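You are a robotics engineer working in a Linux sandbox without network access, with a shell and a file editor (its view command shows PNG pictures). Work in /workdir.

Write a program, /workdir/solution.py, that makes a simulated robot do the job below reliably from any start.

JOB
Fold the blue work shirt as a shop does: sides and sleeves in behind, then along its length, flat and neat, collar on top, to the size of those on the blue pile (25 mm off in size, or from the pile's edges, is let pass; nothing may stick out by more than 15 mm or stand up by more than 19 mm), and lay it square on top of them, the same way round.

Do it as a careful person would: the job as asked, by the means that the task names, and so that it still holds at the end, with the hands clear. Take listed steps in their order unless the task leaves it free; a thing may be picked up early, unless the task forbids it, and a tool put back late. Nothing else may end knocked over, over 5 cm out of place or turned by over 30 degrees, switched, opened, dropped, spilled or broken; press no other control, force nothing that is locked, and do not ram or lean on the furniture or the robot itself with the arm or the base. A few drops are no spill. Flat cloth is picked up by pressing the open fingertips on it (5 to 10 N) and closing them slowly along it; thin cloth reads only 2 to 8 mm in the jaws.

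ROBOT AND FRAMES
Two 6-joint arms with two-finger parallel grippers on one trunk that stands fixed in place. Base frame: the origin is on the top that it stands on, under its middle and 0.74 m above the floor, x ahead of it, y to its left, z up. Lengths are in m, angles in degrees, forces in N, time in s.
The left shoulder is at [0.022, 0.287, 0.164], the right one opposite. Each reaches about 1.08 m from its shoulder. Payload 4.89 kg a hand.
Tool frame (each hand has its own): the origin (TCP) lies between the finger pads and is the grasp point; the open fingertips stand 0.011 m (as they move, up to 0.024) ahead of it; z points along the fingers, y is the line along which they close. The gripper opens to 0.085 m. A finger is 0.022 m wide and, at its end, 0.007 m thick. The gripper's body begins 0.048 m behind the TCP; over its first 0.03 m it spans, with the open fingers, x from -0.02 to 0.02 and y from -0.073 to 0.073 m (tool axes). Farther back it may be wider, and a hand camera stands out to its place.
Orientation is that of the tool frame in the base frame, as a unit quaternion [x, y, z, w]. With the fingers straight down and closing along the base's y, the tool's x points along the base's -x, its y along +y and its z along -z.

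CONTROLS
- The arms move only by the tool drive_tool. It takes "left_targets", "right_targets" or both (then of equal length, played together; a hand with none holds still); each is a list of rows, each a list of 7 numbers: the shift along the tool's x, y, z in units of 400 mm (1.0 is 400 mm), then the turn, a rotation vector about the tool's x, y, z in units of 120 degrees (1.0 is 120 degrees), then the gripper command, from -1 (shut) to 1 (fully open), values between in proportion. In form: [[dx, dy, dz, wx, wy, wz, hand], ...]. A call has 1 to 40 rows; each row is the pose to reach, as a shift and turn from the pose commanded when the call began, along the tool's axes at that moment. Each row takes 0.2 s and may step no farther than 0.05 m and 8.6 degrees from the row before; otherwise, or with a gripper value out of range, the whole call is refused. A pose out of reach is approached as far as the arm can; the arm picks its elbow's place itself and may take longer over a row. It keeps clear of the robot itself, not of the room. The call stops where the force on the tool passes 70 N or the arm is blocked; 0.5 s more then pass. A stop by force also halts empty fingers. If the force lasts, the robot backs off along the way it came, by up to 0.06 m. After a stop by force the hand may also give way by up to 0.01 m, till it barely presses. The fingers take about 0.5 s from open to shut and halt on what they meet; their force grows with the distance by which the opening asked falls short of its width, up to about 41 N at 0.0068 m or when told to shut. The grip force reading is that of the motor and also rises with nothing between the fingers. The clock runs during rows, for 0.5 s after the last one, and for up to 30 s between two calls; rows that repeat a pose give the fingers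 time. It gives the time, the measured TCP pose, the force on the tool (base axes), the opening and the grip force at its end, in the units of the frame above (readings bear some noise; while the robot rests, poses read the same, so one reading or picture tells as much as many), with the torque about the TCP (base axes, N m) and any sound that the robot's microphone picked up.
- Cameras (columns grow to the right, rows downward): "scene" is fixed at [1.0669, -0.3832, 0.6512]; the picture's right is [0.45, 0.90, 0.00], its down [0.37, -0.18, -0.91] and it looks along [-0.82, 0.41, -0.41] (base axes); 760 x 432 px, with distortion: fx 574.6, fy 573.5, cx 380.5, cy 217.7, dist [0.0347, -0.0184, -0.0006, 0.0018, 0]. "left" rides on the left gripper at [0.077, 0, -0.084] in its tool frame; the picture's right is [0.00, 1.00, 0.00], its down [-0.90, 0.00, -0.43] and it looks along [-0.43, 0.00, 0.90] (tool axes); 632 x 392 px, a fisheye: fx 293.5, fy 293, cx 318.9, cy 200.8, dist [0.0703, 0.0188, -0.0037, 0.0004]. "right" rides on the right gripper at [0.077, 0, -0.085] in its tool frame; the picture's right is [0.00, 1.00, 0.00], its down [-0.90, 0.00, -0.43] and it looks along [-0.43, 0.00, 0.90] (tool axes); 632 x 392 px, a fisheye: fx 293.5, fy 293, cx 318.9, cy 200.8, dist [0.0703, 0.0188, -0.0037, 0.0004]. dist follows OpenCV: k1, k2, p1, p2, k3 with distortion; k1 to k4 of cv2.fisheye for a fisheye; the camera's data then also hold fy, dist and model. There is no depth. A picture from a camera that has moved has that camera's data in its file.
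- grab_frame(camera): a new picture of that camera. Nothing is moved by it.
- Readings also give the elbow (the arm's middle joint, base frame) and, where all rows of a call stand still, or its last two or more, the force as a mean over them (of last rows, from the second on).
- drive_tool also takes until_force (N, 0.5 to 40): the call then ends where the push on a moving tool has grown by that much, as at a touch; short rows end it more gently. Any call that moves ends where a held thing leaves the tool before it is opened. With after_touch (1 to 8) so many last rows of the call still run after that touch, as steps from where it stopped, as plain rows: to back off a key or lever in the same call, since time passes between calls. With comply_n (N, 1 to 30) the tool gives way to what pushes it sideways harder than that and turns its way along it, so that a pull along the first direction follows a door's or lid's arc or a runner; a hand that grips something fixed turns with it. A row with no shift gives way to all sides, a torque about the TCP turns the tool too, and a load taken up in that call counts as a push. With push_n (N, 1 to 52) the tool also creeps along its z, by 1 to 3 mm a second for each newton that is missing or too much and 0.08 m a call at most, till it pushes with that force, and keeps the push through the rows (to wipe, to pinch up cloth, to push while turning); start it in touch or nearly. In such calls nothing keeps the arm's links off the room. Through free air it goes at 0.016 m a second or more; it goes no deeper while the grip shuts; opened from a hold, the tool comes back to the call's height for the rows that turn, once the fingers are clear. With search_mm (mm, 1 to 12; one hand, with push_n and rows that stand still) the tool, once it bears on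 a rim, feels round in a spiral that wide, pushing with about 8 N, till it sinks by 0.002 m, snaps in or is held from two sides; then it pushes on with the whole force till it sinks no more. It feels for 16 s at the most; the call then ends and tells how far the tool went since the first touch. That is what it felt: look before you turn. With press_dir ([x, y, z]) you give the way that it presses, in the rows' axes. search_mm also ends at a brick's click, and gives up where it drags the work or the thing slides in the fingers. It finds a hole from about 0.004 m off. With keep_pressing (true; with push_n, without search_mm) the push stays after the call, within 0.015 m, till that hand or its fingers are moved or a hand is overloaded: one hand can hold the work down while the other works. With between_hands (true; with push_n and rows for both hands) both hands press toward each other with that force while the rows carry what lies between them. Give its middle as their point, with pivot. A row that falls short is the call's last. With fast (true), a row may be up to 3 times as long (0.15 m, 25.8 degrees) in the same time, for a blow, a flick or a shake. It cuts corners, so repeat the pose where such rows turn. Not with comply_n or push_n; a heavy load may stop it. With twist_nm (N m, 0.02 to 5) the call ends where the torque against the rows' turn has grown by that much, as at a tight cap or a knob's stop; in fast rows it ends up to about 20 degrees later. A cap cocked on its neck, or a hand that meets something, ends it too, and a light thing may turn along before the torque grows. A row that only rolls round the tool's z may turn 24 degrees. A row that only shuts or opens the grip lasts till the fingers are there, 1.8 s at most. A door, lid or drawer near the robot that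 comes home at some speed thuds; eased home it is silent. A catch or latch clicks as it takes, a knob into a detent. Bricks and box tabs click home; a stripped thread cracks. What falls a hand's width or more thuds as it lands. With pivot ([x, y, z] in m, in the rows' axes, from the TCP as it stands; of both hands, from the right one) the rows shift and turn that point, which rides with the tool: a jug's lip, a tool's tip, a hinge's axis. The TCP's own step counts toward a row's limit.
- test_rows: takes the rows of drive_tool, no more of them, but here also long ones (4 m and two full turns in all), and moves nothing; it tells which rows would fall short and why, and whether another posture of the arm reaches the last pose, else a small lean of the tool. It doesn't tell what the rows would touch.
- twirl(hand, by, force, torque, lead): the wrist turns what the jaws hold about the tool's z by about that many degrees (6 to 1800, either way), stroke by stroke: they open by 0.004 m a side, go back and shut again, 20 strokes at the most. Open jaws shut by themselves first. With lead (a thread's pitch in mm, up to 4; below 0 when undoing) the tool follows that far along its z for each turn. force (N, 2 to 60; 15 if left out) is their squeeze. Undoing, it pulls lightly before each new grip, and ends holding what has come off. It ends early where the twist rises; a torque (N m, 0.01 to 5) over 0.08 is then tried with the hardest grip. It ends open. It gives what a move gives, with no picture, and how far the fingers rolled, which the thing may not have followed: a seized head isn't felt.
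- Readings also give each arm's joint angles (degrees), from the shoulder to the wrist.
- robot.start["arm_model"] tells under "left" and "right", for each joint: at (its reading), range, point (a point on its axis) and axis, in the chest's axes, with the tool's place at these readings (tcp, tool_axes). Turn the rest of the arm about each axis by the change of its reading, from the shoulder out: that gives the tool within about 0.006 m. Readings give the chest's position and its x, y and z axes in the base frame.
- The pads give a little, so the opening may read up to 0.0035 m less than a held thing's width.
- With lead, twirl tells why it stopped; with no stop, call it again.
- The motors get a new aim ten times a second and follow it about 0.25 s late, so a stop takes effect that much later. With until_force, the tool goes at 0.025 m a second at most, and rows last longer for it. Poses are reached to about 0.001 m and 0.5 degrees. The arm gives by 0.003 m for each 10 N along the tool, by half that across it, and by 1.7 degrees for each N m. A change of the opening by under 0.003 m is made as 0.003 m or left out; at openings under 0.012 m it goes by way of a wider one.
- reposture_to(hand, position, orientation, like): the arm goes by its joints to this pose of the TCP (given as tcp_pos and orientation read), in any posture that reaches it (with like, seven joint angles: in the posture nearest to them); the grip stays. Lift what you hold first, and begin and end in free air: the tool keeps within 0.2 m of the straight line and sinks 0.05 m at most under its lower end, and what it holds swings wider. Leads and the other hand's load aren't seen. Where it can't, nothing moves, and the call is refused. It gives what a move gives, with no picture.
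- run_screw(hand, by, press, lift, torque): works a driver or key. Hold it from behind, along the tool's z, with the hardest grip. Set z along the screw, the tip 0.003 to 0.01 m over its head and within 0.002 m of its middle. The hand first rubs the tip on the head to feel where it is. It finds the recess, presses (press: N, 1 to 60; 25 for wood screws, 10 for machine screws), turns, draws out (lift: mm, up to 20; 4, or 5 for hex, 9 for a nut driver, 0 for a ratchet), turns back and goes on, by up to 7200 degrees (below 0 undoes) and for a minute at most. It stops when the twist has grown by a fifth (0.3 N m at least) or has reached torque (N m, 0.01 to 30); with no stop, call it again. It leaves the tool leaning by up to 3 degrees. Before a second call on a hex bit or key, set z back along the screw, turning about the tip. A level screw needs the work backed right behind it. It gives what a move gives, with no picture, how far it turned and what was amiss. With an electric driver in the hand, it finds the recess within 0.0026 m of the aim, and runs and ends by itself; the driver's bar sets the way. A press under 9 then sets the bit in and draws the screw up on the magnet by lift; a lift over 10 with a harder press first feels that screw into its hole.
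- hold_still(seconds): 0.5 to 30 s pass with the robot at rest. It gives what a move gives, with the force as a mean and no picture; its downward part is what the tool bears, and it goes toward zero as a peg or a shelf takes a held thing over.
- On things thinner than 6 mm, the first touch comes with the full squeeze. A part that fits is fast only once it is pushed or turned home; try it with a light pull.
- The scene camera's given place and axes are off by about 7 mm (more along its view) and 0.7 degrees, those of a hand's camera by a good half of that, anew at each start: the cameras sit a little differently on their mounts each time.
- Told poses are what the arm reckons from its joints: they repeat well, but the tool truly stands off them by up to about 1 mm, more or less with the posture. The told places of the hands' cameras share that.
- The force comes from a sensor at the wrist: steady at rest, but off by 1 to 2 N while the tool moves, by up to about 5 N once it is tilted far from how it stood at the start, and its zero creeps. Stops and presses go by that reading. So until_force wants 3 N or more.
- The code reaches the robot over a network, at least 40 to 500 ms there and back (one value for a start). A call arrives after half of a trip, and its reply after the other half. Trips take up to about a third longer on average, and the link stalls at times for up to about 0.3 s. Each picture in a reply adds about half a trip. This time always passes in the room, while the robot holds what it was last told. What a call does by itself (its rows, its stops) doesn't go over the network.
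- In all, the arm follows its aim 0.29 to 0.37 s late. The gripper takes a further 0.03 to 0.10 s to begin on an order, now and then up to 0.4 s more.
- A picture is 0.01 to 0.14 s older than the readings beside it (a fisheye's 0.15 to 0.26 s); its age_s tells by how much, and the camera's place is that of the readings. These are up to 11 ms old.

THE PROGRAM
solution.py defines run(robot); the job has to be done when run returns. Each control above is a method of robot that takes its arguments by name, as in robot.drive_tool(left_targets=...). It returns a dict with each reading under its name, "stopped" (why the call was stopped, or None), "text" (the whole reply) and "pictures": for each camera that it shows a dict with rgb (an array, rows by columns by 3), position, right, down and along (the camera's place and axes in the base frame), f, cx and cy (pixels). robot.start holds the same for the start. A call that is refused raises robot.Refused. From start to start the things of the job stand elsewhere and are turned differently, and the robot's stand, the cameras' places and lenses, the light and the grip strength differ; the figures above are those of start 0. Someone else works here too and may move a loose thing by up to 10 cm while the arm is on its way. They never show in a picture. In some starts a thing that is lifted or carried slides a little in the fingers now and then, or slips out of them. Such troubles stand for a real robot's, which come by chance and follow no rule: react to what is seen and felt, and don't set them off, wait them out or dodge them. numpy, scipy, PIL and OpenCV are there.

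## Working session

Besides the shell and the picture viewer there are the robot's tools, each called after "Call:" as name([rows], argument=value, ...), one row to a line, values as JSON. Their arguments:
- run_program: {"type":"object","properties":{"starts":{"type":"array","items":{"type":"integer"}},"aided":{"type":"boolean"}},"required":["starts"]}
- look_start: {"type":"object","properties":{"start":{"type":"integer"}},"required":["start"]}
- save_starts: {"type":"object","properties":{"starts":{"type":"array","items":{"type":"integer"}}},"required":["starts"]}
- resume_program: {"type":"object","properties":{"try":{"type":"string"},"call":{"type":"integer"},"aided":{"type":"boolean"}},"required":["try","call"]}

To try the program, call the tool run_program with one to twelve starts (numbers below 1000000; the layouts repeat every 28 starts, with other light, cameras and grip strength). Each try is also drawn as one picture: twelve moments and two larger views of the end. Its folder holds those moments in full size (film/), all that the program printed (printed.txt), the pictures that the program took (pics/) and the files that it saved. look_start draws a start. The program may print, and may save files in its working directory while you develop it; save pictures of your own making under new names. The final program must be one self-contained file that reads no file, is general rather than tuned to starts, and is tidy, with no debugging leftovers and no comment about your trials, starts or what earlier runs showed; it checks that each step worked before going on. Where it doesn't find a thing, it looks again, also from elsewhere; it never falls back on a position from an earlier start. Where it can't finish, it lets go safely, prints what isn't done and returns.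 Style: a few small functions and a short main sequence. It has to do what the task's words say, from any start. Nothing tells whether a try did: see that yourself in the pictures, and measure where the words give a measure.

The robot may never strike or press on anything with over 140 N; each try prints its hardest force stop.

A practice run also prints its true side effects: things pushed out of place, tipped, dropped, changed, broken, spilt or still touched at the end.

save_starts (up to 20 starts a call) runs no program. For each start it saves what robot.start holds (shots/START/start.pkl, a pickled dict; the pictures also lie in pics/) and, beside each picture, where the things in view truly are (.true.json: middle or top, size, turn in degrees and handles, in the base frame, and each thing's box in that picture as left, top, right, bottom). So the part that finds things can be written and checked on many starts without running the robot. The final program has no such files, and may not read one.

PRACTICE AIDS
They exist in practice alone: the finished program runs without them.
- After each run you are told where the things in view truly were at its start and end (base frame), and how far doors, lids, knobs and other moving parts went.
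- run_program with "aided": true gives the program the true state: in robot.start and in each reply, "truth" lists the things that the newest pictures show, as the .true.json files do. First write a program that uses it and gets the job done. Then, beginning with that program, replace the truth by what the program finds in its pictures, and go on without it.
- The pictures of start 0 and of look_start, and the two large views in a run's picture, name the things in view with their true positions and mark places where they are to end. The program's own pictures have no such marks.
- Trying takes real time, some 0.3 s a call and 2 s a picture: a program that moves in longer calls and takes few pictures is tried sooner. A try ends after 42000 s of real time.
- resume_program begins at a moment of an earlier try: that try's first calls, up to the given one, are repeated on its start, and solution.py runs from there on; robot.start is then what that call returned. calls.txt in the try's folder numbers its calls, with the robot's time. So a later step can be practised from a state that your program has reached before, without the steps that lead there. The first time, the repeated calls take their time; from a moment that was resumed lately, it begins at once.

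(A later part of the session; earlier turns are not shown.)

```bash
cd /workdir && ls && cat core.py
```

```text
core.py
dev.py
e1.py
e2.py
e3.py
e4.py
e5.py
e6.py
e7.py
e8.py
ed.py
fakes.py
kin.py
lanes.py
lib.py
lib2.py
mk.sh
mock.py
montage.py
o1.py
ov.py
pics
pk.py
pv.sh
runs
shots
solution.py
start0
t1.py
t2.py
t3.py
t4.py
t5.py
t6.py
t7.py
uv.py
uv2.py
v
vt.py
vw.py
x1.py
zoom.py
"""Fold the blue work shirt and lay it on the blue pile.

The work is done in the table's frame: u runs along the front edge toward the
robot's left, w from that edge inward, z up. A hand's place is its fingertips'.
"""
from collections import namedtuple

import cv2
import numpy as np
from scipy.spatial.transform import Rotation

HANDS = ("left", "right")
SIDE = {"left": 1, "right": -1}
OTHER = {"left": "right", "right": "left"}
OPEN, SHUT = 0.085, 0.0

# Parts of the flat shirt's outline as (from the hem, across), cloth on their left.
HEM_CORNER = [(0.0, -0.05), (0.0, -0.215), (0.2, -0.22)]
SLEEVE = [(0.395, -0.245), (0.37, -0.284), (0.487, -0.366), (0.59, -0.2), (0.625, -0.125)]
SHOULDER = [(0.545, -0.272), (0.59, -0.2), (0.645, -0.08), (0.622, -0.05), (0.614, -0.02), (0.614, 0.01)]
NECK = [(0.575, -0.225), (0.59, -0.2), (0.645, -0.08), (0.628, -0.045), (0.625, 0.0),
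        (0.628, 0.045), (0.645, 0.08), (0.617, 0.14)]
PILE = [(-0.133, -0.175), (0.133, -0.175), (0.138, 0.0), (0.138, 0.145), (0.072, 0.177), (0.04, 0.168),
        (-0.04, 0.168), (-0.072, 0.177), (-0.138, 0.145), (-0.138, 0.0), (-0.133, -0.175)]
FOLDED = (0.28, 0.365)

CELL = 0.003
GRID = np.stack(np.meshgrid(np.arange(-0.6, 1.3, CELL), np.arange(-0.1, 0.6, CELL), indexing="ij"), -1)

ATTEMPTS = 3
STRETCH, CROSS, CLOSE = 0.025, 0.006, (1, 1, 0.5, 0)
SIDE_PINCH, LENGTH_PINCH = 0.065, 0.075
TURN_W, TURN_Z, END_W, IRON_Z, RISE = 0.42, 0.24, 0.05, 0.29, 0.0

Pile = namedtuple("Pile", "centre angle width length")


class Trouble(Exception):
    """A step did not work."""


def way(angle):
    return np.array([np.cos(np.radians(angle)), np.sin(np.radians(angle))])


def way3(vector):
    return vector / np.linalg.norm(vector)


def bearing(vector):
    return np.degrees(np.arctan2(vector[1], vector[0]))


def offset(origin, angle, along, across=0.0):
    """The point(s) so far along the direction `angle` from origin, and so far to its left."""
    return origin + np.multiply.outer(along, way(angle)) + np.multiply.outer(across, way(angle + 90))


def at(point, z):
    return np.array([point[0], point[1], z])


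def leaning(lean, toward):
    return Rotation.from_rotvec(np.radians(lean) * at(way(toward - 90), 0))


def fingers(yaw, lean=0, toward=None):
    """Fingers down and closing across `yaw`, then leant to point toward a direction."""
    upright = Rotation.from_euler("z", yaw, degrees=True) * Rotation.from_quat([0, 1, 0, 0])
    return leaning(lean, yaw if toward is None else toward) * upright


def to_tips(turn, opening):
    """From the TCP to the fingertips."""
    ahead = np.interp(opening, [0.017, 0.034, 0.051, 0.068, 0.085], [0.024, 0.0232, 0.0209, 0.0166, 0.011])
    return turn.apply([0, 0, ahead])


class Rig:
    """The two arms and their cameras, seen from the table's frame."""

    def __init__(self, robot):
        self.robot, self.state = robot, robot.start
        self.pose = {hand: (None, None, OPEN) for hand in HANDS}
        self.white = {}
        self.use_frame(0.0, np.zeros(3))

    def use_frame(self, angle, origin):
        self.angle, self.origin = angle, origin
        self.into = Rotation.from_euler("z", -angle, degrees=True)
        for hand in HANDS:
            self.pose[hand] = self.measured(hand)

    def local(self, point):
        return self.into.apply(np.asarray(point) - self.origin)

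    def tips(self, hand):
        return self.pose[hand][0]

    def holds(self, hand):
        return self.pose[hand][2] == SHUT and 0.0007 < self.state[hand + "_gripper_width"] < 0.03

    def measured(self, hand):
        turn = self.into * Rotation.from_quat(self.state[hand + "_orientation"])
        opening = self.pose[hand][2]
        return self.local(self.state[hand + "_tcp_pos"]) + to_tips(turn, opening), turn, opening

    def within_reach(self, hand, tips, turn):
        """Lean the tool away from its shoulder as far as the arm's length asks for."""
        shoulder = self.local([0.06, 0.42 * SIDE[hand], 0.164])
        for _ in range(45):
            axis = turn.apply([0, 0, 1])
            wrist = tips - 0.266 * axis - shoulder
            swing = np.degrees(np.arcsin(min(1, 0.134 / np.hypot(*wrist[:2]))))
            sideways = at(way(bearing(wrist) + SIDE[hand] * swing + 90), 0)
            link = np.cross(axis, sideways)
            wrist -= 0.1 * link / np.linalg.norm(link) + (wrist @ sideways) * sideways
            if np.linalg.norm(wrist) < 0.80:
                break
            turn = leaning(2, bearing(tips - shoulder)) * turn
        return turn

    def move(self, step=0.049, rest=0, options=None, **ways):
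        """Take the hands through waypoints (tips, turn, opening); what is None or left out stays."""
        paths = {hand: [self.pose[hand]] for hand in ways}
        for leg, points in enumerate(zip(*ways.values())):
            legs, count = {}, 1
            for hand, point in zip(ways, points):
                old = paths[hand][-1]
                tips, turn, opening = (o if n is None else n for o, n in zip(old, (*point, None, None, None)))
                tips = np.array(tips, float)
                turn = self.within_reach(hand, tips, turn)
                spin = (old[1].inv() * turn).as_rotvec()
                shift = np.linalg.norm(tips - old[0]) + 0.024 * np.linalg.norm(spin) + 0.34 * abs(opening - old[2])
                count = max(count, shift / (step[leg] if np.ndim(step) else step), np.linalg.norm(spin) / 0.145)
                legs[hand] = old, tips - old[0], spin, opening
            for hand, (old, shift, spin, opening) in legs.items():
                paths[hand] += [(old[0] + t * shift, old[1] * Rotation.from_rotvec(t * spin),
                                 old[2] * (1 - t) + t * opening)
                                for t in np.linspace(0, 1, int(np.ceil(count)) + 1)[1:]]
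        self.play({hand: path[1:] + path[-1:] * rest for hand, path in paths.items()}, **(options or {}))

    def play(self, paths, **options):
        """Send poses as rows, in as few calls as may be, and see that they were reached."""
        while all(paths.values()):
            rows = {hand: [self.row(hand, pose) for pose in path[:40]] for hand, path in paths.items()}
            far = [i for hand in rows for i, row in enumerate(rows[hand]) if np.linalg.norm(row[3:6]) > 1.4]
            count = min(far + [len(part) for part in rows.values()])
            self.state = self.robot.drive_tool(**{hand + "_targets": rows[hand][:count] for hand in rows}, **options)
            for hand in paths:
                self.pose[hand] = paths[hand][count - 1]
            off = max(np.linalg.norm(self.measured(hand)[0] - self.tips(hand)) for hand in paths)
            if options or self.state["stopped"] or off > 0.015:
                for hand in paths:
                    self.pose[hand] = self.measured(hand)
                if not options:
                    raise Trouble(self.state["stopped"] or "a move fell short")
            paths = {hand: path[count:] for hand, path in paths.items()}

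    def row(self, hand, pose):
        (here, facing, before), (tips, turn, opening) = self.pose[hand], pose
        shift = facing.inv().apply(tips - to_tips(turn, opening) - here + to_tips(facing, before))
        spin = (facing.inv() * turn).as_rotvec(degrees=True)
        return [*map(float, shift / 0.4), *map(float, spin / 120), float(2 * opening / OPEN - 1)]

    def look(self, hand):
        return self.localise(hand, self.robot.grab_frame(camera=hand)["pictures"][hand])

    def localise(self, hand, shot):
        """A hand camera's picture, with the table's white and the shirt's blue made out."""
        picture = Picture(shot, self.local(shot["position"]),
                          self.into.apply([shot[axis] for axis in ("right", "down", "along")]))
        rgb = picture.rgb
        if hand not in self.white:
            top = rgb[(rgb.min(2) > 0.6 * np.percentile(rgb[..., 1], 95)) & (rgb[..., 0] > 0.8 * rgb[..., 2])]
            self.white[hand] = np.median(top, 0)
        red, green, blue = np.moveaxis(rgb / self.white[hand], 2, 0)
        hue = (green - red) / np.maximum(blue - red, 0.01)
        picture.cloth = (red < 0.75 * blue) & (blue > 0.16) & (hue > 0.29) & (hue < 0.53)
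        picture.floor = (green > 1.1 * red) & (green > 1.05 * blue) & (green < 0.6)
        picture.table = (red > 0.8 * blue) & (red > 0.55)
        return picture


class Picture:
    """A fisheye picture with its camera's place and axes."""

    def __init__(self, shot, position, axes):
        self.rgb = cv2.GaussianBlur(np.asarray(shot["rgb"], np.float32), (0, 0), 0.7)
        self.position, self.axes = position, axes
        self.lens = np.array([[shot["f"], 0, shot["cx"]], [0, shot["fy"], shot["cy"]], [0, 0, 1.0]])
        self.dist = np.array(shot["dist"], float)

    def sample(self, mask, points, z):
        """For an array of (u, w) at height z: 1 in the mask, -1 outside it, 0 out of view."""
        seen = (np.dstack([points, np.full(points.shape[:2], z)]) - self.position) @ self.axes.T
        radius = np.hypot(seen[..., 0], seen[..., 1]) + 1e-9
        angle = np.arctan2(radius, seen[..., 2])
        scale = angle * np.polyval([*self.dist[::-1], 1], np.minimum(angle, 1.3) ** 2) / radius
        pixels = (seen[..., :2] * scale[..., None] * np.diag(self.lens)[:2] + self.lens[:2, 2]).astype(np.float32)
        return cv2.remap(mask.astype(np.float32) * 2 - 1, pixels[..., 0], pixels[..., 1], cv2.INTER_LINEAR)

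    def rays(self, mask):
        pixels = np.argwhere(mask)[:, None, ::-1].astype(float)
        flat = cv2.fisheye.undistortPoints(pixels, self.lens, self.dist)[:, 0]
        rays = np.column_stack([flat, np.ones(len(flat))]) @ self.axes
        return rays / np.linalg.norm(rays, axis=1, keepdims=True)


# Finding things

def largest(mask):
    mask = cv2.morphologyEx(mask.astype(np.uint8), cv2.MORPH_OPEN, np.ones((3, 3), np.uint8))
    count, labels, stats, _ = cv2.connectedComponentsWithStats(mask)
    return labels == (1 + np.argmax(stats[1:, cv2.CC_STAT_AREA]) if count > 1 else -1)


def find_edge(pictures):
    """The table's front edge as the angle and origin of a frame, from base-frame pictures."""
    grid = np.stack(np.meshgrid(np.arange(0.1, 1.0, CELL), np.arange(-0.5, 0.6, CELL), indexing="ij"), -1)
    points = []
    for picture in pictures:
        table, floor = (cv2.blur(picture.sample(mask, grid, 0), (5, 5)) for mask in (picture.table, picture.floor))
        points += list(grid[(table > -0.5) & (floor > -0.5)])
    points = np.reshape(points, (-1, 2))
    votes = [np.histogram(points @ way(angle - 90), 100, (0, 1))[0] for angle in range(180)]
    angle, distance = np.unravel_index(np.argmax(votes), (180, 100))
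    points = points[abs(points @ way(angle - 90) - (distance + 0.5) / 100) < 0.012]
    if len(points) < 150:
        return None
    along = np.linalg.svd(points - points.mean(0), full_matrices=False)[2][0]
    angle = bearing(along) % 180
    return angle, at(way(angle - 90) * (points.mean(0) @ way(angle - 90)), 0)


def top_view(picture, z=0.004, pile=None):
    """Where cloth lies on GRID (1) and where not (-1); the pile's place is left open (0)."""
    view = picture.sample(picture.cloth, GRID, z)
    if pile:
        along, across = ((GRID - pile.centre) @ way(pile.angle + turn) for turn in (0, 90))
        beside = (abs(along) < pile.width / 2 + 0.008) & (abs(across) < pile.length / 2 + 0.008)
        view[beside | (along > 0) & (abs(across) < pile.length / 2 + 0.03)] = 0
    return view


def match(view, outline, angles):
    """Fit an outline to a top view: the fit (1 at best), its origin and its angle."""
    outline = np.array(outline)
    middle = outline.mean(0)
    band = np.array([(*offset(a - middle, bearing(b - a), along, depth), np.sign(depth))
                     for a, b in zip(outline, outline[1:])
                     for along in np.arange(0, np.linalg.norm(b - a), CELL)
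                     for depth in (-0.012, -0.007, -0.002, 0.002, 0.007, 0.012)])
    half = int(np.hypot(band[:, 0], band[:, 1]).max() / CELL) + 2
    fits = []
    for angle in angles:
        kernel = np.zeros((2 * half + 1, 2 * half + 1), np.float32)
        cells = np.round(offset(0, angle, band[:, 0], band[:, 1]) / CELL).astype(int) + half
        np.add.at(kernel, tuple(cells.T), band[:, 2] / len(band))
        fit = cv2.filter2D(view, -1, kernel, borderType=cv2.BORDER_CONSTANT)
        best = np.unravel_index(np.argmax(fit), fit.shape)
        fits.append((float(fit[best]), offset(GRID[best], angle, *-middle), angle))
    return max(fits, key=lambda found: found[0])


def find_pile(picture):
    view = np.minimum(top_view(picture), top_view(picture, 0.035))
    fit, centre, angle = match(view, PILE, range(-30, 31, 3))
    fit, centre, angle = match(view, PILE, angle + np.arange(-2.5, 2.6, 0.5))
    return Pile(centre, angle, *FOLDED) if fit > 0.3 else None


def find_heap(picture, pile):
    """Where to take hold of the loose shirt, and whether it is heaped up there."""
    shirt = largest((top_view(picture, 0.045, pile) > 0) & (GRID[..., 1] > 0))
    area = shirt.sum() * CELL ** 2
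    if area < 0.015:
        return None
    if area < 0.075:
        return GRID[shirt].mean(0), True
    depth = cv2.distanceTransform(shirt.astype(np.uint8), cv2.DIST_L2, 5) * CELL
    inside = GRID[depth > min(0.05, 0.8 * depth.max())]
    return inside[np.argmin(inside[:, 0])], False


def find_tip(picture, holder):
    """The ray to the lowest tip of what hangs from the place `holder`."""
    near = picture.cloth.copy()
    if not near.any():
        return None
    rays, gap = picture.rays(near), (holder - picture.position)[:2]
    flat = np.hypot(rays[:, 0], rays[:, 1])
    height = picture.position[2] + np.linalg.norm(gap) * rays[:, 2] / flat
    aside = rays[:, :2] @ way(bearing(gap) + 90) / flat * np.linalg.norm(gap)
    near[picture.cloth] = (abs(aside) < 0.17) & (height > 0.12) & (rays[:, :2] @ gap > 0)
    shirt = largest(near)[picture.cloth]
    if shirt.sum() < 300:
        return None
    ray = rays[shirt & (height < height[shirt].min() + 0.012)].mean(0)
    return ray / np.linalg.norm(ray)


def meeting(*lines):
    """The point nearest to some lines, each given by a point and a unit direction."""
    across = [np.eye(3) - np.outer(direction, direction) for _, direction in lines]
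    return np.linalg.solve(sum(across), sum(m @ point for m, (point, _) in zip(across, lines)))


def find_shoulder(picture, pile):
    """The shoulder seam of the sleeve that lies open toward the edge, and the shirt's direction."""
    view = top_view(picture, pile=pile)
    fit, origin, angle = max((match(view, part, range(-80, -24, 3)) for part in (SLEEVE, SHOULDER)), key=lambda m: m[0])
    return (offset(origin, angle, 0.568, -0.195), angle) if fit > 0.55 else None


def find_fold_line(picture, pile):
    """Hem and shoulder end of the outer side's fold line, and whether the print lies up."""
    view = top_view(picture, pile=pile)
    hem_fit, *hem = match(view, HEM_CORNER, range(-21, 22, 3))
    neck_fit, *neck = match(view, NECK, range(-21, 22, 3))
    ends = offset(*hem, 0.022, -pile.width / 2), offset(*neck, 0.585, -pile.width / 2)
    if min(hem_fit, neck_fit) < 0.5 or abs(np.linalg.norm(ends[1] - ends[0]) - 0.58) > 0.04:
        return None
    chest = offset(*neck, *np.meshgrid(np.arange(0.38, 0.49, CELL), np.arange(-0.09, 0.03, CELL)))
    return ends, (picture.sample(picture.table, chest, 0.004) > 0).mean() > 0.03


def find_strip(picture, pile):
    """The shirt lying along u: the u of its cross-sections, their outer and their inner w."""
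    shirt = largest(top_view(picture, 0.008, pile) > 0)
    rows = np.flatnonzero(shirt.any(1))
    if len(rows) * CELL < 0.5:
        return None
    w = GRID[0, :, 1]
    return GRID[rows, 0, 0], w[shirt[rows].argmax(1)], w[::-1][shirt[rows, ::-1].argmax(1)]


def seek(rig, what, find, u=0.5, w=0.3):
    """Look down on the table with the left hand, from other places too, till find(picture) answers."""
    for du, dw in ((0, 0), (-0.08, -0.08), (0.08, 0.05)):
        rig.move(left=[((u + du, w + dw, 0.54), fingers(-90, -3), OPEN)])
        found = find(rig.look("left"))
        if found is not None:
            return found
    raise Trouble(f"{what} was not found")


# Handling cloth

def pinch(rig, places, opening):
    """Press the open fingertips on the cloth and shut them. places: hand -> (point, turn)."""
    rig.move(step=[0.049, 0.04, 0.012], **{
        hand: [(at(point, 0.08), turn, opening), (at(point, 0.02),), (at(point, 0.005),)]
        for hand, (point, turn) in places.items()})
    paths = {}
    for hand in places:
        tips, turn, _ = rig.pose[hand]
        tcp = tips - to_tips(turn, opening)
        paths[hand] = [(tcp + to_tips(turn, part * opening), turn, part * opening) for part in CLOSE]
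    rig.play(paths, push_n=7)
    if not all(rig.holds(hand) for hand in places):
        raise Trouble("a pinch came up empty")


def rest_pose(hand):
    return ((0.5, 0.3, 0.54), fingers(-90, -3), OPEN) if hand == "left" else ((0.05, 0.08, 0.35), fingers(0), OPEN)


def release(rig, hands=HANDS):
    """Open a little, draw the fingers back off the cloth and go out of the way."""
    ways = {}
    for hand in hands:
        tips, turn, _ = rig.pose[hand]
        back = tips - 0.06 * turn.apply([0, 0, 1])
        eased = tips + 0.005 * way3(rig.tips(OTHER[hand]) - tips)
        ways[hand] = [(eased,), (eased + (0, 0, 0.004), None, 0.03), (back,), (back + (0, 0, 0.13),), rest_pose(hand)]
    rig.move(step=[0.049, 0.008, 0.025, 0.049, 0.049], **ways)


def carry(rig, u, span, path, step=0.04, twist=0):
    """Carry the line that both hands hold, along u, through (w, z, lean of the fingers inward)."""
    rig.move(step=step, rest=1,
             right=[((u, w, z), fingers(twist, lean, 90)) for w, z, lean in path],
             left=[((u + span, w, z), fingers(0, min(lean, 30), 90)) for w, z, lean in path])
    if not all(rig.holds(hand) for hand in HANDS):
        raise Trouble("the shirt slipped out")


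def hang(rig, u, span, height):
    """Lift what both hands hold till it hangs taut in front of the edge."""
    rig.move(**{hand: [(rig.tips(hand) + (0, 0, 0.1),)] for hand in HANDS})
    carry(rig, u, span, [(0.08, 0.38, 0), (-0.04, height, 0)], 0.049)


# The steps

def survey(rig):
    """Find the table's front edge and take its frame."""
    for x in (0.45, 0.35, 0.55):
        rig.move(left=[((x, 0.3, 0.58), fingers(0, -15), OPEN)], right=[((x, -0.18, 0.58), fingers(0, -15), OPEN)])
        edge = find_edge([rig.look(hand) for hand in HANDS])
        if edge:
            rig.use_frame(*edge)
            return rig.move(right=[rest_pose("right")], left=[rest_pose("left")])
    raise Trouble("the table's edge was not found")


def slide_pile(rig, pile, u, angle):
    """Push the pile along the table with the left hand's fingertips; gives where it then lies."""
    for _ in range(2):
        distance = u - pile.centre[0]
        if abs(distance) < 0.02:
            break
        angle_to = pile.angle + np.clip(angle - pile.angle, -60 * abs(distance), 60 * abs(distance))
        back = 180 if distance < 0 else 0
        reach = pile.width / 2 + 0.002
        start = offset(pile.centre, pile.angle - back, -reach - 0.04)
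        end, clear = (offset(pile.centre + (distance, 0), angle_to - back, -reach - gap) for gap in (0, 0.03))
        rig.move(step=[0.049, 0.04, 0.02, 0.02, 0.049], left=[
            (at(start, 0.2), fingers(pile.angle - back, 15), OPEN), (at(start, 0.012),),
            (at(end, 0.012), fingers(angle_to - back, 15)), (at(clear, 0.02),), (at(clear, 0.2),)])
        pile = seek(rig, "the pile", find_pile, min(u, 0.75))
    if abs(u - pile.centre[0]) > 0.03:
        raise Trouble("the pile did not slide")
    return pile


def feel_top(rig, pile):
    """The pile's height, by touch."""
    rig.move(left=[(at(pile.centre, 0.2), fingers(-45), 0.04), (at(pile.centre, 0.1),)])
    rig.move(step=0.005, options={"until_force": 3}, left=[(at(pile.centre, 0.005),)])
    top = rig.tips("left")[2]
    rig.move(left=[(at(pile.centre, 0.2),)])
    return top


def aloft(rig, hand):
    """Waypoints that hold the shirt up at full length between the arms."""
    place = rig.local([0.40, 0.07, 0])
    yaw = -50 * SIDE[hand] - rig.angle
    return [(at(place, 0.68), fingers(yaw, 50)), (at(place, 1.0), fingers(yaw, 95))]


def watching(rig, hand, z):
    yaw = -135 * SIDE[hand] - rig.angle
    return at(offset(rig.local([0.40, 0.07, 0])[:2], yaw, -0.26), z), fingers(yaw, 60), OPEN


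def pick_up(rig, pile, hand):
    """Take the loose shirt wherever it lies and hold it aloft."""
    for deep in (False, True, True):
        place, heaped = seek(rig, "the shirt", lambda picture: find_heap(picture, pile), 0.36)
        turn = fingers(bearing(place - rig.local([0.06, 0.42 * SIDE[hand], 0])[:2]))
        above = {hand: [(at(place, 0.2), turn, 0.045)]}
        rig.move(**{**{OTHER[hand]: [watching(rig, OTHER[hand], 0.45)]}, **above})
        try:
            if heaped and not deep:
                rig.move(rest=1, **{hand: [(at(place, 0.076),), (None, None, SHUT)]})
            else:
                pinch(rig, {hand: (place, turn)}, 0.05)
        except Trouble:
            pass
        rig.move(**{hand: [(at(place, 0.22),)]})
        if rig.holds(hand):
            return rig.move(rest=3, **{hand: aloft(rig, hand)})
        rig.move(**{hand: [rest_pose(hand)]})
    raise Trouble("the shirt could not be picked up")


def take_tip(rig, hand):
    """Take the lowest tip of the shirt that the other hand holds aloft; gives its length."""
    holder = rig.tips(OTHER[hand])
    yaw = -87 * SIDE[hand] - rig.angle
    forward = at(way(yaw), 0)
    for _ in range(3):
        lines, tip = [], None
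        for second in (False, True):
            if second:
                rig.move(rest=1, **{hand: [(tip - 0.14 * forward, fingers(yaw, 60), OPEN)]})
            picture = rig.look(hand)
            ray = find_tip(picture, holder)
            if ray is None:
                raise Trouble("the hanging shirt was not found")
            lines.append((picture.position, ray))
            tip = meeting(*lines) if second else meeting(*lines, (holder, np.array([0, 0, 1])))
        tip = tip + (0, 0, 0.004)
        rig.move(step=[0.04, 0.02, 0.022], rest=1, **{hand: [
            (tip - 0.04 * forward,), (tip + 0.015 * forward,), (tip + 0.028 * forward - (0, 0, 0.005), None, SHUT)]})
        if rig.holds(hand):
            return np.linalg.norm(rig.tips(hand) - holder)
        rig.move(rest=2, **{hand: [(tip - 0.14 * forward, None, OPEN), watching(rig, hand, tip[2])]})
    raise Trouble("the shirt's lowest tip could not be taken")


def hand_over(rig, hand, length):
    """The other hand lets go, and this one holds the shirt aloft."""
    other, side = OTHER[hand], SIDE[hand]
    here, there = (rig.local([0.42, 0.07 + side * y, 0]) for y in (0.12, 0.12 - 0.8 * length))
    yaw = -45 * side - rig.angle
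    other_yaw = 40 * side - rig.angle
    z = rig.tips(hand)[2]
    rig.move(rest=2, **{
        hand: [(at(here, z),), (at(here, 0.55), fingers(yaw, 5)), (), (), *aloft(rig, hand)],
        other: [(at(0.3 * here + 0.7 * there, z + 0.6 * length), fingers(other_yaw, 70)),
                (at(there, 0.55), fingers(other_yaw, 30)), (None, None, OPEN), (),
                (rig.local([0.56, -0.33 * side + 0.07, 0.5]), fingers(85 * side - rig.angle, 45)),
                watching(rig, other, 0.33)]})


def take_diagonal(rig, pile, first):
    """Regrasp the lowest tip till the hands hold a sleeve's end and the hem corner farthest from it."""
    pick_up(rig, pile, first)
    hand = OTHER[first]
    for _ in range(6):
        length = take_tip(rig, hand)
        if hand == "right" and length > 0.66:
            return length
        hand_over(rig, hand, length)
        hand = OTHER[hand]
    raise Trouble("the shirt's corners were not found")


def spread(rig, pile, length):
    """From the diagonal, take the shoulder over the held hem corner and lay the shirt out flat."""
    path = [(0.03, 0.5, 25), (0.07, 0.42, 15), (0.31, 0.2, 0), (0.35, 0.08, 0)]
    rig.move(step=0.045,
             right=[((0.25, 0.08, 0.41), fingers(20, 55))] + [((0.15, w, z), fingers(0, lean)) for w, z, lean in path],
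             left=[((0.62, 0.14, 0.79), fingers(-70, 70))]
             + [((0.165 + length, w, z), fingers(-70, 8 + 1.4 * lean, -45)) for w, z, lean in path])
    rig.move(left=[(None, None, OPEN), (), ((0.82, 0.32, 0.28),)])
    shoulder, angle = seek(rig, "the shoulder", lambda picture: find_shoulder(picture, pile))
    pinch(rig, {"left": (shoulder, fingers(angle))}, 0.05)
    lay_out(rig, 0.58)


def lay_out(rig, span):
    """Hang the shirt, draw it over the edge onto the table and leave it there."""
    hang(rig, 0.1, span, 0.52)
    carry(rig, 0.1, span, [(0.0, 0.48, 0), (0.38, 0.09, 15), (0.44, 0.018, 30)], twist=30)
    release(rig)


def fold_sides(rig, pile):
    """Lift the shirt by one fold line, lay the other side down, and the body back over both."""
    ends, face_up = seek(rig, "the flat shirt", lambda picture: find_fold_line(picture, pile))
    turn = fingers(bearing(ends[1] - ends[0]))
    if not face_up:
        raise Trouble("the shirt lies face down")
    pinch(rig, {"right": (ends[0], turn), "left": (ends[1], turn)}, SIDE_PINCH)
    span = np.linalg.norm(ends[1] - ends[0]) + STRETCH
    hang(rig, 0.06, span, 0.5)
    carry(rig, 0.06, span, [(-0.04, IRON_Z, 0), (0.2, (IRON_Z + TURN_Z) / 2, 30), (TURN_W, TURN_Z, 48)])
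    carry(rig, 0.06, span, [(TURN_W - 0.03, 0.2 + RISE, 48), (TURN_W - 0.12, 0.19 + RISE, 45),
                            (END_W + 0.04, 0.035, 35), (END_W, 0.014, 35)], 0.03)
    release(rig)


def fold_onto_pile(rig, pile, strip, top):
    """Lift the strip by its cross fold, so that the hem hangs behind, and lay it on the pile."""
    u, outer, inner = strip
    fold = u[-1] - pile.length + 0.005
    body = (u > u[0] + 0.05) & (u < u[-1] - 0.08)
    slope = np.polyfit(u[body], (outer + inner)[body] / 2, 1)[0]
    near = abs(u - fold) < 0.04
    middle = np.array([fold, (outer + inner)[near].mean() / 2])
    angle, half = bearing((1, slope)), max(0.113, (inner - outer)[near].mean() / 2 - 0.016)

    def hold(centre, collar, z, lean=0, splay=(17, 23)):
        """Both hands on the fold, its middle at centre, the collar toward the direction given."""
        return {hand: (at(offset(centre, collar, 0, -SIDE[hand] * half), z),
                       leaning(lean, collar) * fingers(collar - 90, -SIDE[hand] * apart))
                for hand, apart in zip(HANDS, splay)}

    def follow(holds, **how):
        rig.move(**how, **{hand: [poses[hand] for poses in holds] for hand in HANDS})
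        if not all(rig.holds(hand) for hand in HANDS):
            raise Trouble("the shirt slipped out")

    follow_above = hold(middle, angle, 0.12)
    rig.move(left=[((0.5, 0.1, 0.4), fingers(-90)), follow_above["left"]],
             right=[((0.1, 0.28, 0.2), fingers(-45)), follow_above["right"]])
    pinch(rig, hold(middle, angle, 0), LENGTH_PINCH)
    half += CROSS
    collar = pile.angle + 90
    start, end = (offset(pile.centre, collar, along) for along in (pile.length / 2 + 0.03, 0.035 - pile.length / 2))
    follow([hold(middle, angle, 0.12), hold(middle + (0.03, 0), angle + 40, 0.3, 0, (10, 23)),
            hold((middle + start) / 2, collar - 20, top + 0.38, 10, (0, 25)), hold(start, collar, top + 0.38, 20, (0, 35)),
            hold(start, collar, top + 0.31, 20, (0, 35))], step=0.035, rest=1)
    follow([hold(offset(start, collar, -0.06), collar, top + 0.3, 20, (0, 35)),
            hold(offset(end, collar, 0.04), collar, top + 0.05, 20, (0, 10)),
            hold(end, collar, top + 0.018, 30, (0, 10))], step=0.025, rest=1)
    release(rig)


def let_go(rig):
    """Put down whatever is held in the middle of the table, and clear the hands."""
    rig.move(**{hand: [(at(rig.tips(hand), max(rig.tips(hand)[2], 0.15)),)] for hand in HANDS})
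    holding = [hand for hand in HANDS if rig.pose[hand][2] == SHUT]
    rig.move(**{hand: [((0.35 + 0.17 * SIDE[hand], 0.3, 0.3), fingers(-20 - 25 * SIDE[hand]))
                       if hand in holding else rest_pose(hand)] for hand in HANDS})
    if holding:
        rig.move(**{hand: [(at(rig.tips(hand), 0.06),), (None, None, OPEN), (), (), rest_pose(hand)] for hand in holding})


def fold(rig, pile):
    pile = slide_pile(rig, pile, 0.935, 0)
    spread(rig, pile, take_diagonal(rig, pile, "right"))
    fold_sides(rig, pile)
    strip = seek(rig, "the strip", lambda picture: find_strip(picture, pile))
    pile = slide_pile(rig, pile, strip[0][-1] + 0.015 + pile.width / 2, 0)
    fold_onto_pile(rig, pile, strip, feel_top(rig, pile))
    return pile


def run(robot):
    rig = Rig(robot)
    survey(rig)
    home = seek(rig, "the pile", find_pile, 0.62)
    try:
        pile = fold(rig, home)
    except Trouble as why:
        print("Not done:", why)
        let_go(rig)
        return
    slide_pile(rig, pile, home.centre[0], home.angle)
```

```bash
cd /workdir && cat dev.py lanes.py mk.sh ed.py mock.py fakes.py kin.py t7.py vw.py
```

```text
# ---- development wrapper
import os, sys, time, pickle, inspect, traceback
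T0 = time.time()
def log(*a):
    with open('log.txt', 'a') as f: print(*a, file=f)
def chain():
    return 'packet' if any(f.function == 'packet' for f in inspect.stack(0)) else '>'.join(f.function for f in inspect.stack(0)[::-1] if f.frame.f_globals is globals() and f.function not in
                    ('run', 'move', 'play', 'chain', 'call', 'look', 'fold', 'save', 'spied', '<lambda>', '<listcomp>', '<dictcomp>'))
class Spy:
    def __init__(s, robot):
        s.r, s.start, s.Refused, s.n, s.k, s.last = robot, robot.start, robot.Refused, 0, 0, robot.start
    def save(s, r, cam, where):
        d = dict(r['pictures'][cam]); d['truth'] = r.get('truth'); d['frame'] = (RIG[0].angle, RIG[0].origin); d['where'] = where
        d['read'] = {k: v for k, v in s.last.items() if k not in ('pictures', 'arm_model', 'truth')}
        d['rgb'] = cv2.imencode('.png', np.asarray(d['rgb']))[1]
        pickle.dump(d, open(f"{s.n:03d}_{where.split('>')[0]}_{cam}.pkl", 'wb'))
        for t in r.get('truth') or []:
            if t['name'] == 'blue work shirt':
                log('      truth', np.round(RIG[0].local(t['own_corners'] + [t['neck']]), 3).tolist(), 'top', t['top_z'], *(['corners', np.round(RIG[0].local(t['corners']), 3).tolist()] if where == 'packet' else []))
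    def __getattr__(s, name):
        def call(**kw):
            r = getattr(s.r, name)(**kw); s.n += 1; where = chain(); g = RIG[0]
            if name == 'grab_frame':
                log(s.n, 'look', kw['camera'], where); s.save(r, kw['camera'], where); return r
            s.last = r
            log(s.n, where, 't', r['time_s'], 'wall %.0f' % (time.time() - T0), *[
                f"| {h[0]} {np.round(g.local(r[h + '_tcp_pos']), 3).tolist()} w{r[h + '_gripper_width']} F{np.round(g.into.apply(r[h + '_wrist_force']), 1).tolist()}"
                for h in HANDS], r['stopped'] or '', *[l for l in r['text'].split('\n') if any(k in l for k in ('reach', 'short', 'sound', 'heard'))])
            if any(where.endswith(k) for k in SCENE):
                q = s.r.grab_frame(camera='scene'); s.n += 1; s.save(q, 'scene', where)
            return r
        return call
RIG = []
_init = Rig.__init__
def _new_init(self, robot):
    RIG[:] = [self]; _init(self, robot)
Rig.__init__ = _new_init
def _spy(f):
    def spied(*a, **k):
        out = f(*a, **k)
        with np.printoptions(precision=3, suppress=True, threshold=12): log('   ', f.__name__, out)
        return out
    return spied
for _n in [n for n in list(globals()) if n.startswith('find_') or n in ('take_tip', 'hang', 'feel_top') or n.startswith('judge')]:
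    globals()[_n] = _spy(globals()[_n])
_fop = fold_onto_pile
def packet(rig, pile):
    rig.move(left=[(at(pile.centre + (0, 0.03), 0.36), fingers(-90, -15), OPEN)],
             right=[((pile.centre[0] - 0.3, pile.centre[1], 0.095), fingers(0, 60), OPEN)])
    rig.look('left'); rig.look('right')
    rig.move(right=[(rig.tips('right') + (-0.05, 0, 0.05),), rest_pose('right')])
def fold_onto_pile(rig, pile, *a):
    _fop(rig, pile, *a); packet(rig, pile)
_run = run
SCENE = ()
def run(robot):
    start = int(os.getcwd().split('start')[-1])
    globals().update(COMMON); globals().update(LANES.get(start, {})); log('lane', start, COMMON, LANES.get(start))
    spy = Spy(robot)
    try:
        _run(spy)
    except Exception:
        log(traceback.format_exc())
    log('end')
COMMON = dict(SCENE=('carry',))
LANES = {
    85: dict(STRETCH=0.015, CROSS=0.004),
    86: dict(STRETCH=0.025, CROSS=0.008),
    87: dict(STRETCH=0.035, CROSS=0.012, LENGTH_PINCH=0.06),
    88: dict(STRETCH=0.045, CROSS=0.008, LENGTH_PINCH=0.085),
    91: dict(STRETCH=0.025, CROSS=0.012, TURN_W=0.39, TURN_Z=0.28, IRON_Z=0.3, RISE=0.04),
    95: dict(STRETCH=0.035, CROSS=0.004, TURN_W=0.44, TURN_Z=0.2, IRON_Z=0.24),
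}
#!/bin/bash
cat core.py dev.py lanes.py > solution.py; python -c "import solution"
s=open('/workdir/core.py').read()
def rep(a,b):
    global s
    assert s.count(a)==1,(a,s.count(a)); s=s.replace(a,b)
def between(a,b,new):
    global s
    i=s.index(a); j=s.index(b,i+1) if b else len(s); s=s[:i]+new+s[j:]
def done(): open('/workdir/core.py','w').write(s)
# kinematic dry run of core.py: rows, reach, clearance; no cloth
import numpy as np,pickle,kin,json,sys,inspect,importlib
from scipy.spatial.transform import Rotation as Rot
import core
from core import *
class Mock:
    class Refused(Exception): pass
    def __init__(s,i,angle,d):
        s.start=pickle.load(open(f'/workdir/shots/{i}/start.pkl','rb'))
        s.st={k:v for k,v in s.start.items()}; s.st['stopped']=None; s.n=0; s.d=d; s.angle=angle; s.times={}
        s.cmd={h:(np.array(s.st[h+'_tcp_pos']),Rot.from_quat(s.st[h+'_orientation'])) for h in HANDS}
    def where(s): return '>'.join(f'{f.function}:{f.lineno}' for f in inspect.stack()[::-1] if f.filename.endswith('core.py') and f.function not in('run','move','play'))
    def drive_tool(s,**kw):
        s.n+=1; paths={h:[s.cmd[h]] for h in HANDS}; w=s.where()
        for h in HANDS:
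            rows=kw.get(h+'_targets')
            if not rows: continue
            assert len(rows)<=40
            p,R=s.cmd[h]
            path=[(p,R)]+[(p+R.apply(np.array(r[:3])*.4),R*Rot.from_rotvec(np.array(r[3:6])*120,degrees=True)) for r in rows]
            m=3 if kw.get('fast') else 1
            for a,b in zip(path,path[1:]):
                if not(np.linalg.norm(a[0]-b[0])<=0.05*m and np.degrees((a[1].inv()*b[1]).magnitude())<=8.6*m): print('STEP',w,h,np.linalg.norm(a[0]-b[0]),np.degrees((a[1].inv()*b[1]).magnitude()))
            if 'until_force' in kw: path=path[:max(2,int(len(path)*(0.35 if 'hang' in w else 0.65)))]
            bad=kin.check(h,path); paths[h]=path
            if bad: print('BAD',w,h,bad[:2],len(bad),'of',len(rows))
            s.cmd[h]=path[-1]
            s.st[h+'_tcp_pos']=list(path[-1][0]);s.st[h+'_orientation']=list(path[-1][1].as_quat()); n=len(path)-1
            s.st[h+'_gripper_width']=max(0.004,(rows[-1][6]+1)/2*0.085)
        s.clear(paths,n,w); s.st['time_s']+=0.2*n+0.8
        k='>'.join(x.split(':')[0] for x in w.split('>')[:2]); s.times[k]=s.times.get(k,0)+0.2*n+0.8
        return dict(s.st)
    def clear(s,paths,n,where):
        worst={}
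        for i in range(1,n+1):
            B={h:kin.balls(h,*P[min(i,len(P)-1)]) for h,P in paths.items()}
            if any(b is None for b in B.values()): continue
            a,b=B['left'],B['right']
            c={'arms':(np.linalg.norm(a[:,None,:3]-b[None,:,:3],axis=2)-a[:,None,3]-b[None,:,3]).min()}
            for h,b in B.items():
                c['pole '+h]=(np.hypot(b[:,0]+0.05,b[:,1])-b[:,3]-np.where(b[:,2]-b[:,3]<0.11,0.06,0.02)).min()
                c['table '+h]=(b[:,2]-b[:,3]).min()+0.015
                u=b[:,:2]@way(s.angle); w=b[:,:2]@way(s.angle+90)+s.d
                c['crate '+h]=(np.linalg.norm(np.maximum([0.62-u,0.52-w,b[:,2]-0.16],0),axis=0)-b[:,3]).min()
                c['self '+h]=(np.linalg.norm(b[:10,None,:3]-b[None,28:,:3],axis=2)-b[:10,None,3]-b[None,28:,3]).min()
            for k,v in c.items():
                if v<0.02 and v<worst.get(k,(9,))[0]: worst[k]=(round(float(v),3),i)
        if worst: print('NEAR',where,worst,'of',n)
    def hold_still(s,seconds): s.st['time_s']+=seconds; return dict(s.st)
D={0:.40,1:.435,2:.45,3:.445,4:.45,5:.5,6:.39,7:.40,8:.445,9:.455,10:.40,11:.495}
def dry(i):
    ang=90 if i==5 else 45; m=Mock(i,ang,D[i]); S={'pile':Pile(np.array([0.6,0.23]),8,*FOLDED),'n':0}
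    import fakes; importlib.reload(fakes); fakes.patch(core,m,S)
    core.run(m); print('start',i,'calls',m.n,'time',round(m.st['time_s']),{k:round(v) for k,v in m.times.items()})
if __name__=='__main__':
    for i in sys.argv[1:]: importlib.reload(core); dry(int(i))
import numpy as np,inspect
def patch(c,m,S):
    class P:
        def __init__(s,pos): s.position=pos
    def look(rig,hand):
        t,R,_=rig.pose[hand]; return P(t+R.apply([0.077,0,-0.1]))
    c.Rig.look=look
    c.find_edge=lambda p:(m.angle,c.at(c.way(m.angle-90)*m.d,0))
    def find_pile(p):
        for f in inspect.stack():
            if f.function=='slide_pile': S['pile']=S['pile']._replace(centre=np.array([f.frame.f_locals['u'],0.23]),angle=f.frame.f_locals['angle'])
        return S['pile']
    c.find_pile=find_pile
    c.find_heap=lambda p,pile:(np.array([0.2,0.2]),True)
    def find_tip(p,holder):
        S['n']+=1; r=holder+[0.03,0.03,-(0.48 if S['n']<3 else 0.72)]-p.position; return r/np.linalg.norm(r)
    c.find_tip=find_tip
    c.find_shoulder=lambda p,pile:(np.array([0.57,0.11]),-44)
    c.find_fold_line=lambda p,pile:((np.array([0.12,0.1]),np.array([0.7,0.1])),True)
    u=np.arange(0.04,0.73,0.003)
    c.find_strip=lambda p,pile:(u,0*u+0.04,0*u+0.32)
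import numpy as np
from scipy.spatial.transform import Rotation as Rot
LIM=np.array([[-170,170],[-95,112],[2,164],[-66,273],[-170,170],[-175,175]])
def ik(hand,p,R,flip=False):
    """joint angles (6) and link points; None when out of reach"""
    m=np.array([1,-1,1.]) if hand=='left' else np.ones(3)
    M=R.as_matrix(); z=M[:,2]*m; x=M[:,0]*m
    B=np.array([0.06,-0.42,0.164]); W=np.asarray(p)*m-0.242*z-B
    d=np.hypot(W[0],W[1])
    if d<0.135: return None
    q1=np.arctan2(W[1],W[0])-np.arcsin(0.134/d)
    f=np.array([np.cos(q1),np.sin(q1),0]); l=np.array([-f[1],f[0],0]); up=np.array([0,0,1.])
    k=np.cross(z,l); n=np.linalg.norm(k); k=k/n*(-1 if flip else 1)
    q5=np.arctan2(n*(-1 if flip else 1),z@l)
    W1=W-0.1*k; r,h=W1@f,W1[2]
    c=(r*r+h*h-0.425**2-0.392**2)/(2*0.425*0.392)
    if abs(c)>1: return None
    q3=np.arccos(c); q2=np.arctan2(r,h)-np.arctan2(0.392*np.sin(q3),0.425+0.392*c)
    q4=q2+q3+np.pi/2-np.arctan2(k@f,k[2]); q4=(q4+np.radians(76))%(2*np.pi)-np.radians(76)
    q6=np.arctan2(np.cross(-k,x)@z,-k@x)
    E=0.425*(np.sin(q2)*f+np.cos(q2)*up)
    pts=np.array([0.138*l,E+0.138*l,E+0.007*l,W1-0.127*l,W1,W,W+0.1*z,W+0.2*z,W+0.242*z,W+0.158*z+0.077*x])+B
    return np.degrees([q1,q2,q3,q4,q5,q6]),pts*m
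def check(hand,path):
    out=[];prev=None
    for i,(p,R,*_) in enumerate(path):
        s=ik(hand,p,R)
        if s is None: out.append((i,'reach'));continue
        q=s[0]
        if ((q<LIM[:,0]+3)|(q>LIM[:,1]-3)).any() or q[4]<12: out.append((i,'limit',np.round(q)))
        if prev is not None and np.abs(q-prev).max()>30: out.append((i,'jump',np.round(q-prev)))
        prev=q
    return out
def balls(hand,p,R):
    s=ik(hand,p,R)
    if s is None: return None
    P=s[1]; out=[]
    for i,j,r,n in[(0,1,0.055,10),(2,3,0.045,10),(3,4,0.05,4),(4,5,0.05,4),(5,6,0.045,4),(6,7,0.04,3)]:
        out+=[[*(P[i]+t*(P[j]-P[i])),r] for t in np.linspace(0,1,n)]
    out[-1][3]=0.025
    y=R.apply([0,1,0]); z=R.apply([0,0,1])
    out+=[[*P[9],0.025],[*(p-0.06*z+0.045*y),0.02],[*(p-0.06*z-0.045*y),0.02]]
    return np.array(out)
NAMES=['shoulder','ujoint','upper','elbow','fore','w1','w2','w3','eef','grip','cam','fingers']
def caps(hand,p,R):
    s=ik(hand,p,R)
    if s is None: return None
    P=s[1]; n=lambda v:v/np.linalg.norm(v)
    B=np.array([0.06,0.42*(1 if hand=='left' else -1),0.164]); l=n(P[0]-B); a=n(P[1]-P[0]); f=n(P[3]-P[2]); k=n(P[5]-P[4]); z=R.apply([0,0,1]); y=R.apply([0,1,0])
    S=[(B-[0,0,0.1],B+[0,0,0.02],.06),(P[0]-.1*l,P[0]+.02*l,.06),(P[0],P[0]+.4*a,.05),(P[2]+.02*l,P[2]+.14*l,.055),(P[2]+.01*f,P[2]+.39*f,.038),
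       (P[3]-.02*l,P[3]+.12*l,.04),(P[4]-.01*k,P[4]+.11*k,.04),(P[5]-.02*z,P[5]+.06*z,.04),(P[5]+.06*z,P[5]+.1*z,.04),(P[6],P[6]+.06*z,.04),(P[9],P[9],.025),(p-0.05*z+0.04*y,p-0.05*z-0.04*y,0.02)]
    return np.array([[[*(u+t*(v-u)),r] for t in np.linspace(0,1,14)] for u,v,r in S])
def gaps(a,b):
    return (np.linalg.norm(a[:,None,:,None,:3]-b[None,:,None,:,:3],axis=4)-a[:,None,:,None,3]-b[None,:,None,:,3]).min((2,3))
if __name__=='__main__':
    from lib import down
    Q=Rot.from_quat
    print(ik('right',[0.4502,-0.019,0.7498],Q([0,0.866,0,0.5]))[0],'48.1, 2.8, 55.4, 107.3, 130.2, 29.1')
    print(ik('left',[0.4498,0.5,0.35],Q([0.578,0.58,-0.406,0.406]))[0],'-54.0, 6.7, 92.4, 33.3, 56.3, -166.0')
    print(ik('left',[0.5429,0.1414,0.3293],Q([0,1,0,0]))[0],'16.1, 6.7, 85.5, 92.2, 90.0, 16.1')
    for h,s in(('right',-1),('left',1)):
      for xy in [(0.4,0),(0.35,0.15*s),(0.45,0.1*s),(0.6,-0.15)]:
        yaw=np.degrees(np.arctan2(xy[1]-0.42*s,xy[0]-.06))
        print(h,xy,[(t,round(max([z for z in np.arange(0,1.4,0.01) if ik(h,(*xy,z),down(yaw,t)) is not None]+[0]),2)) for t in(0,45,70,90,110,130)])
import pickle,glob,kin,numpy as np,collections
from scipy.spatial.transform import Rotation as Rot
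X=[];Y=[];A=[]
for f in sorted(glob.glob('runs/016*/probe.pkl')):
    for a,P,t in pickle.load(open(f,'rb')):
        if 'row 1' in t: continue
        c=[kin.caps(h,P[h][0],Rot.from_quat(P[h][1])) for h in('left','right')]
        if c[0] is None or c[1] is None: continue
        if 'short' in t and 'other arm' not in t: print(t[:150]); continue
        X.append(kin.gaps(*c)); Y.append('short' in t); A.append(a)
X=np.array(X);Y=np.array(Y); pickle.dump((X,Y,A),open('/tmp/xy.pkl','wb'))
for i in range(12):
  for j in range(12):
    if X[:,i,j].min()<0.07:
        lo=X[~Y,i,j].min(); print(kin.NAMES[i],kin.NAMES[j],'min free %.3f'%lo,'explains',(X[Y,i,j]<lo).sum())
lo=X[~Y].min(0); print('unexplained',(~(X[Y]<lo).any((1,2))).sum(),Y.sum())
# vw.py cols width pattern... : montage of saved pictures; hand-camera pictures from above are rectified
from vt import *
import sys,os
def get(f):
    p=pickle.load(open(f,'rb'))
    if p['rgb'].ndim<3: p['rgb']=cv2.imdecode(p['rgb'],1)
    return p
def pic(f,g=None):
    p=get(f); h='left' if 'left' in f else 'right'
    if g is None: g=mkrig()
    if h not in g.white:
        g.localise(h,get(sorted(glob.glob(os.path.dirname(f)+f'/*_{h}.pkl'))[0]))
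    g.use_frame(*p['frame']); q=g.localise(h,p); q.truth=p['truth']; q.read=p['read']; q.g=g; return q
def image(f,res=0.002,**k):
    p=get(f)
    if 'scene' in f or p['along'][2]>-0.85: return p['rgb'][...,::-1].copy()
    return draw(pic(f),res=res,**k)[0]
if __name__=='__main__':
    F=[f for a in sys.argv[3:] for f in sorted(glob.glob('runs/'+a))]
    k=eval('dict(%s)'%os.environ.get('K',''))
    montage([image(f,**k) for f in F],int(sys.argv[1]),'v/a.png',int(sys.argv[2]) or None,[f.split('start')[-1][:-4] for f in F]); print(len(F))
```

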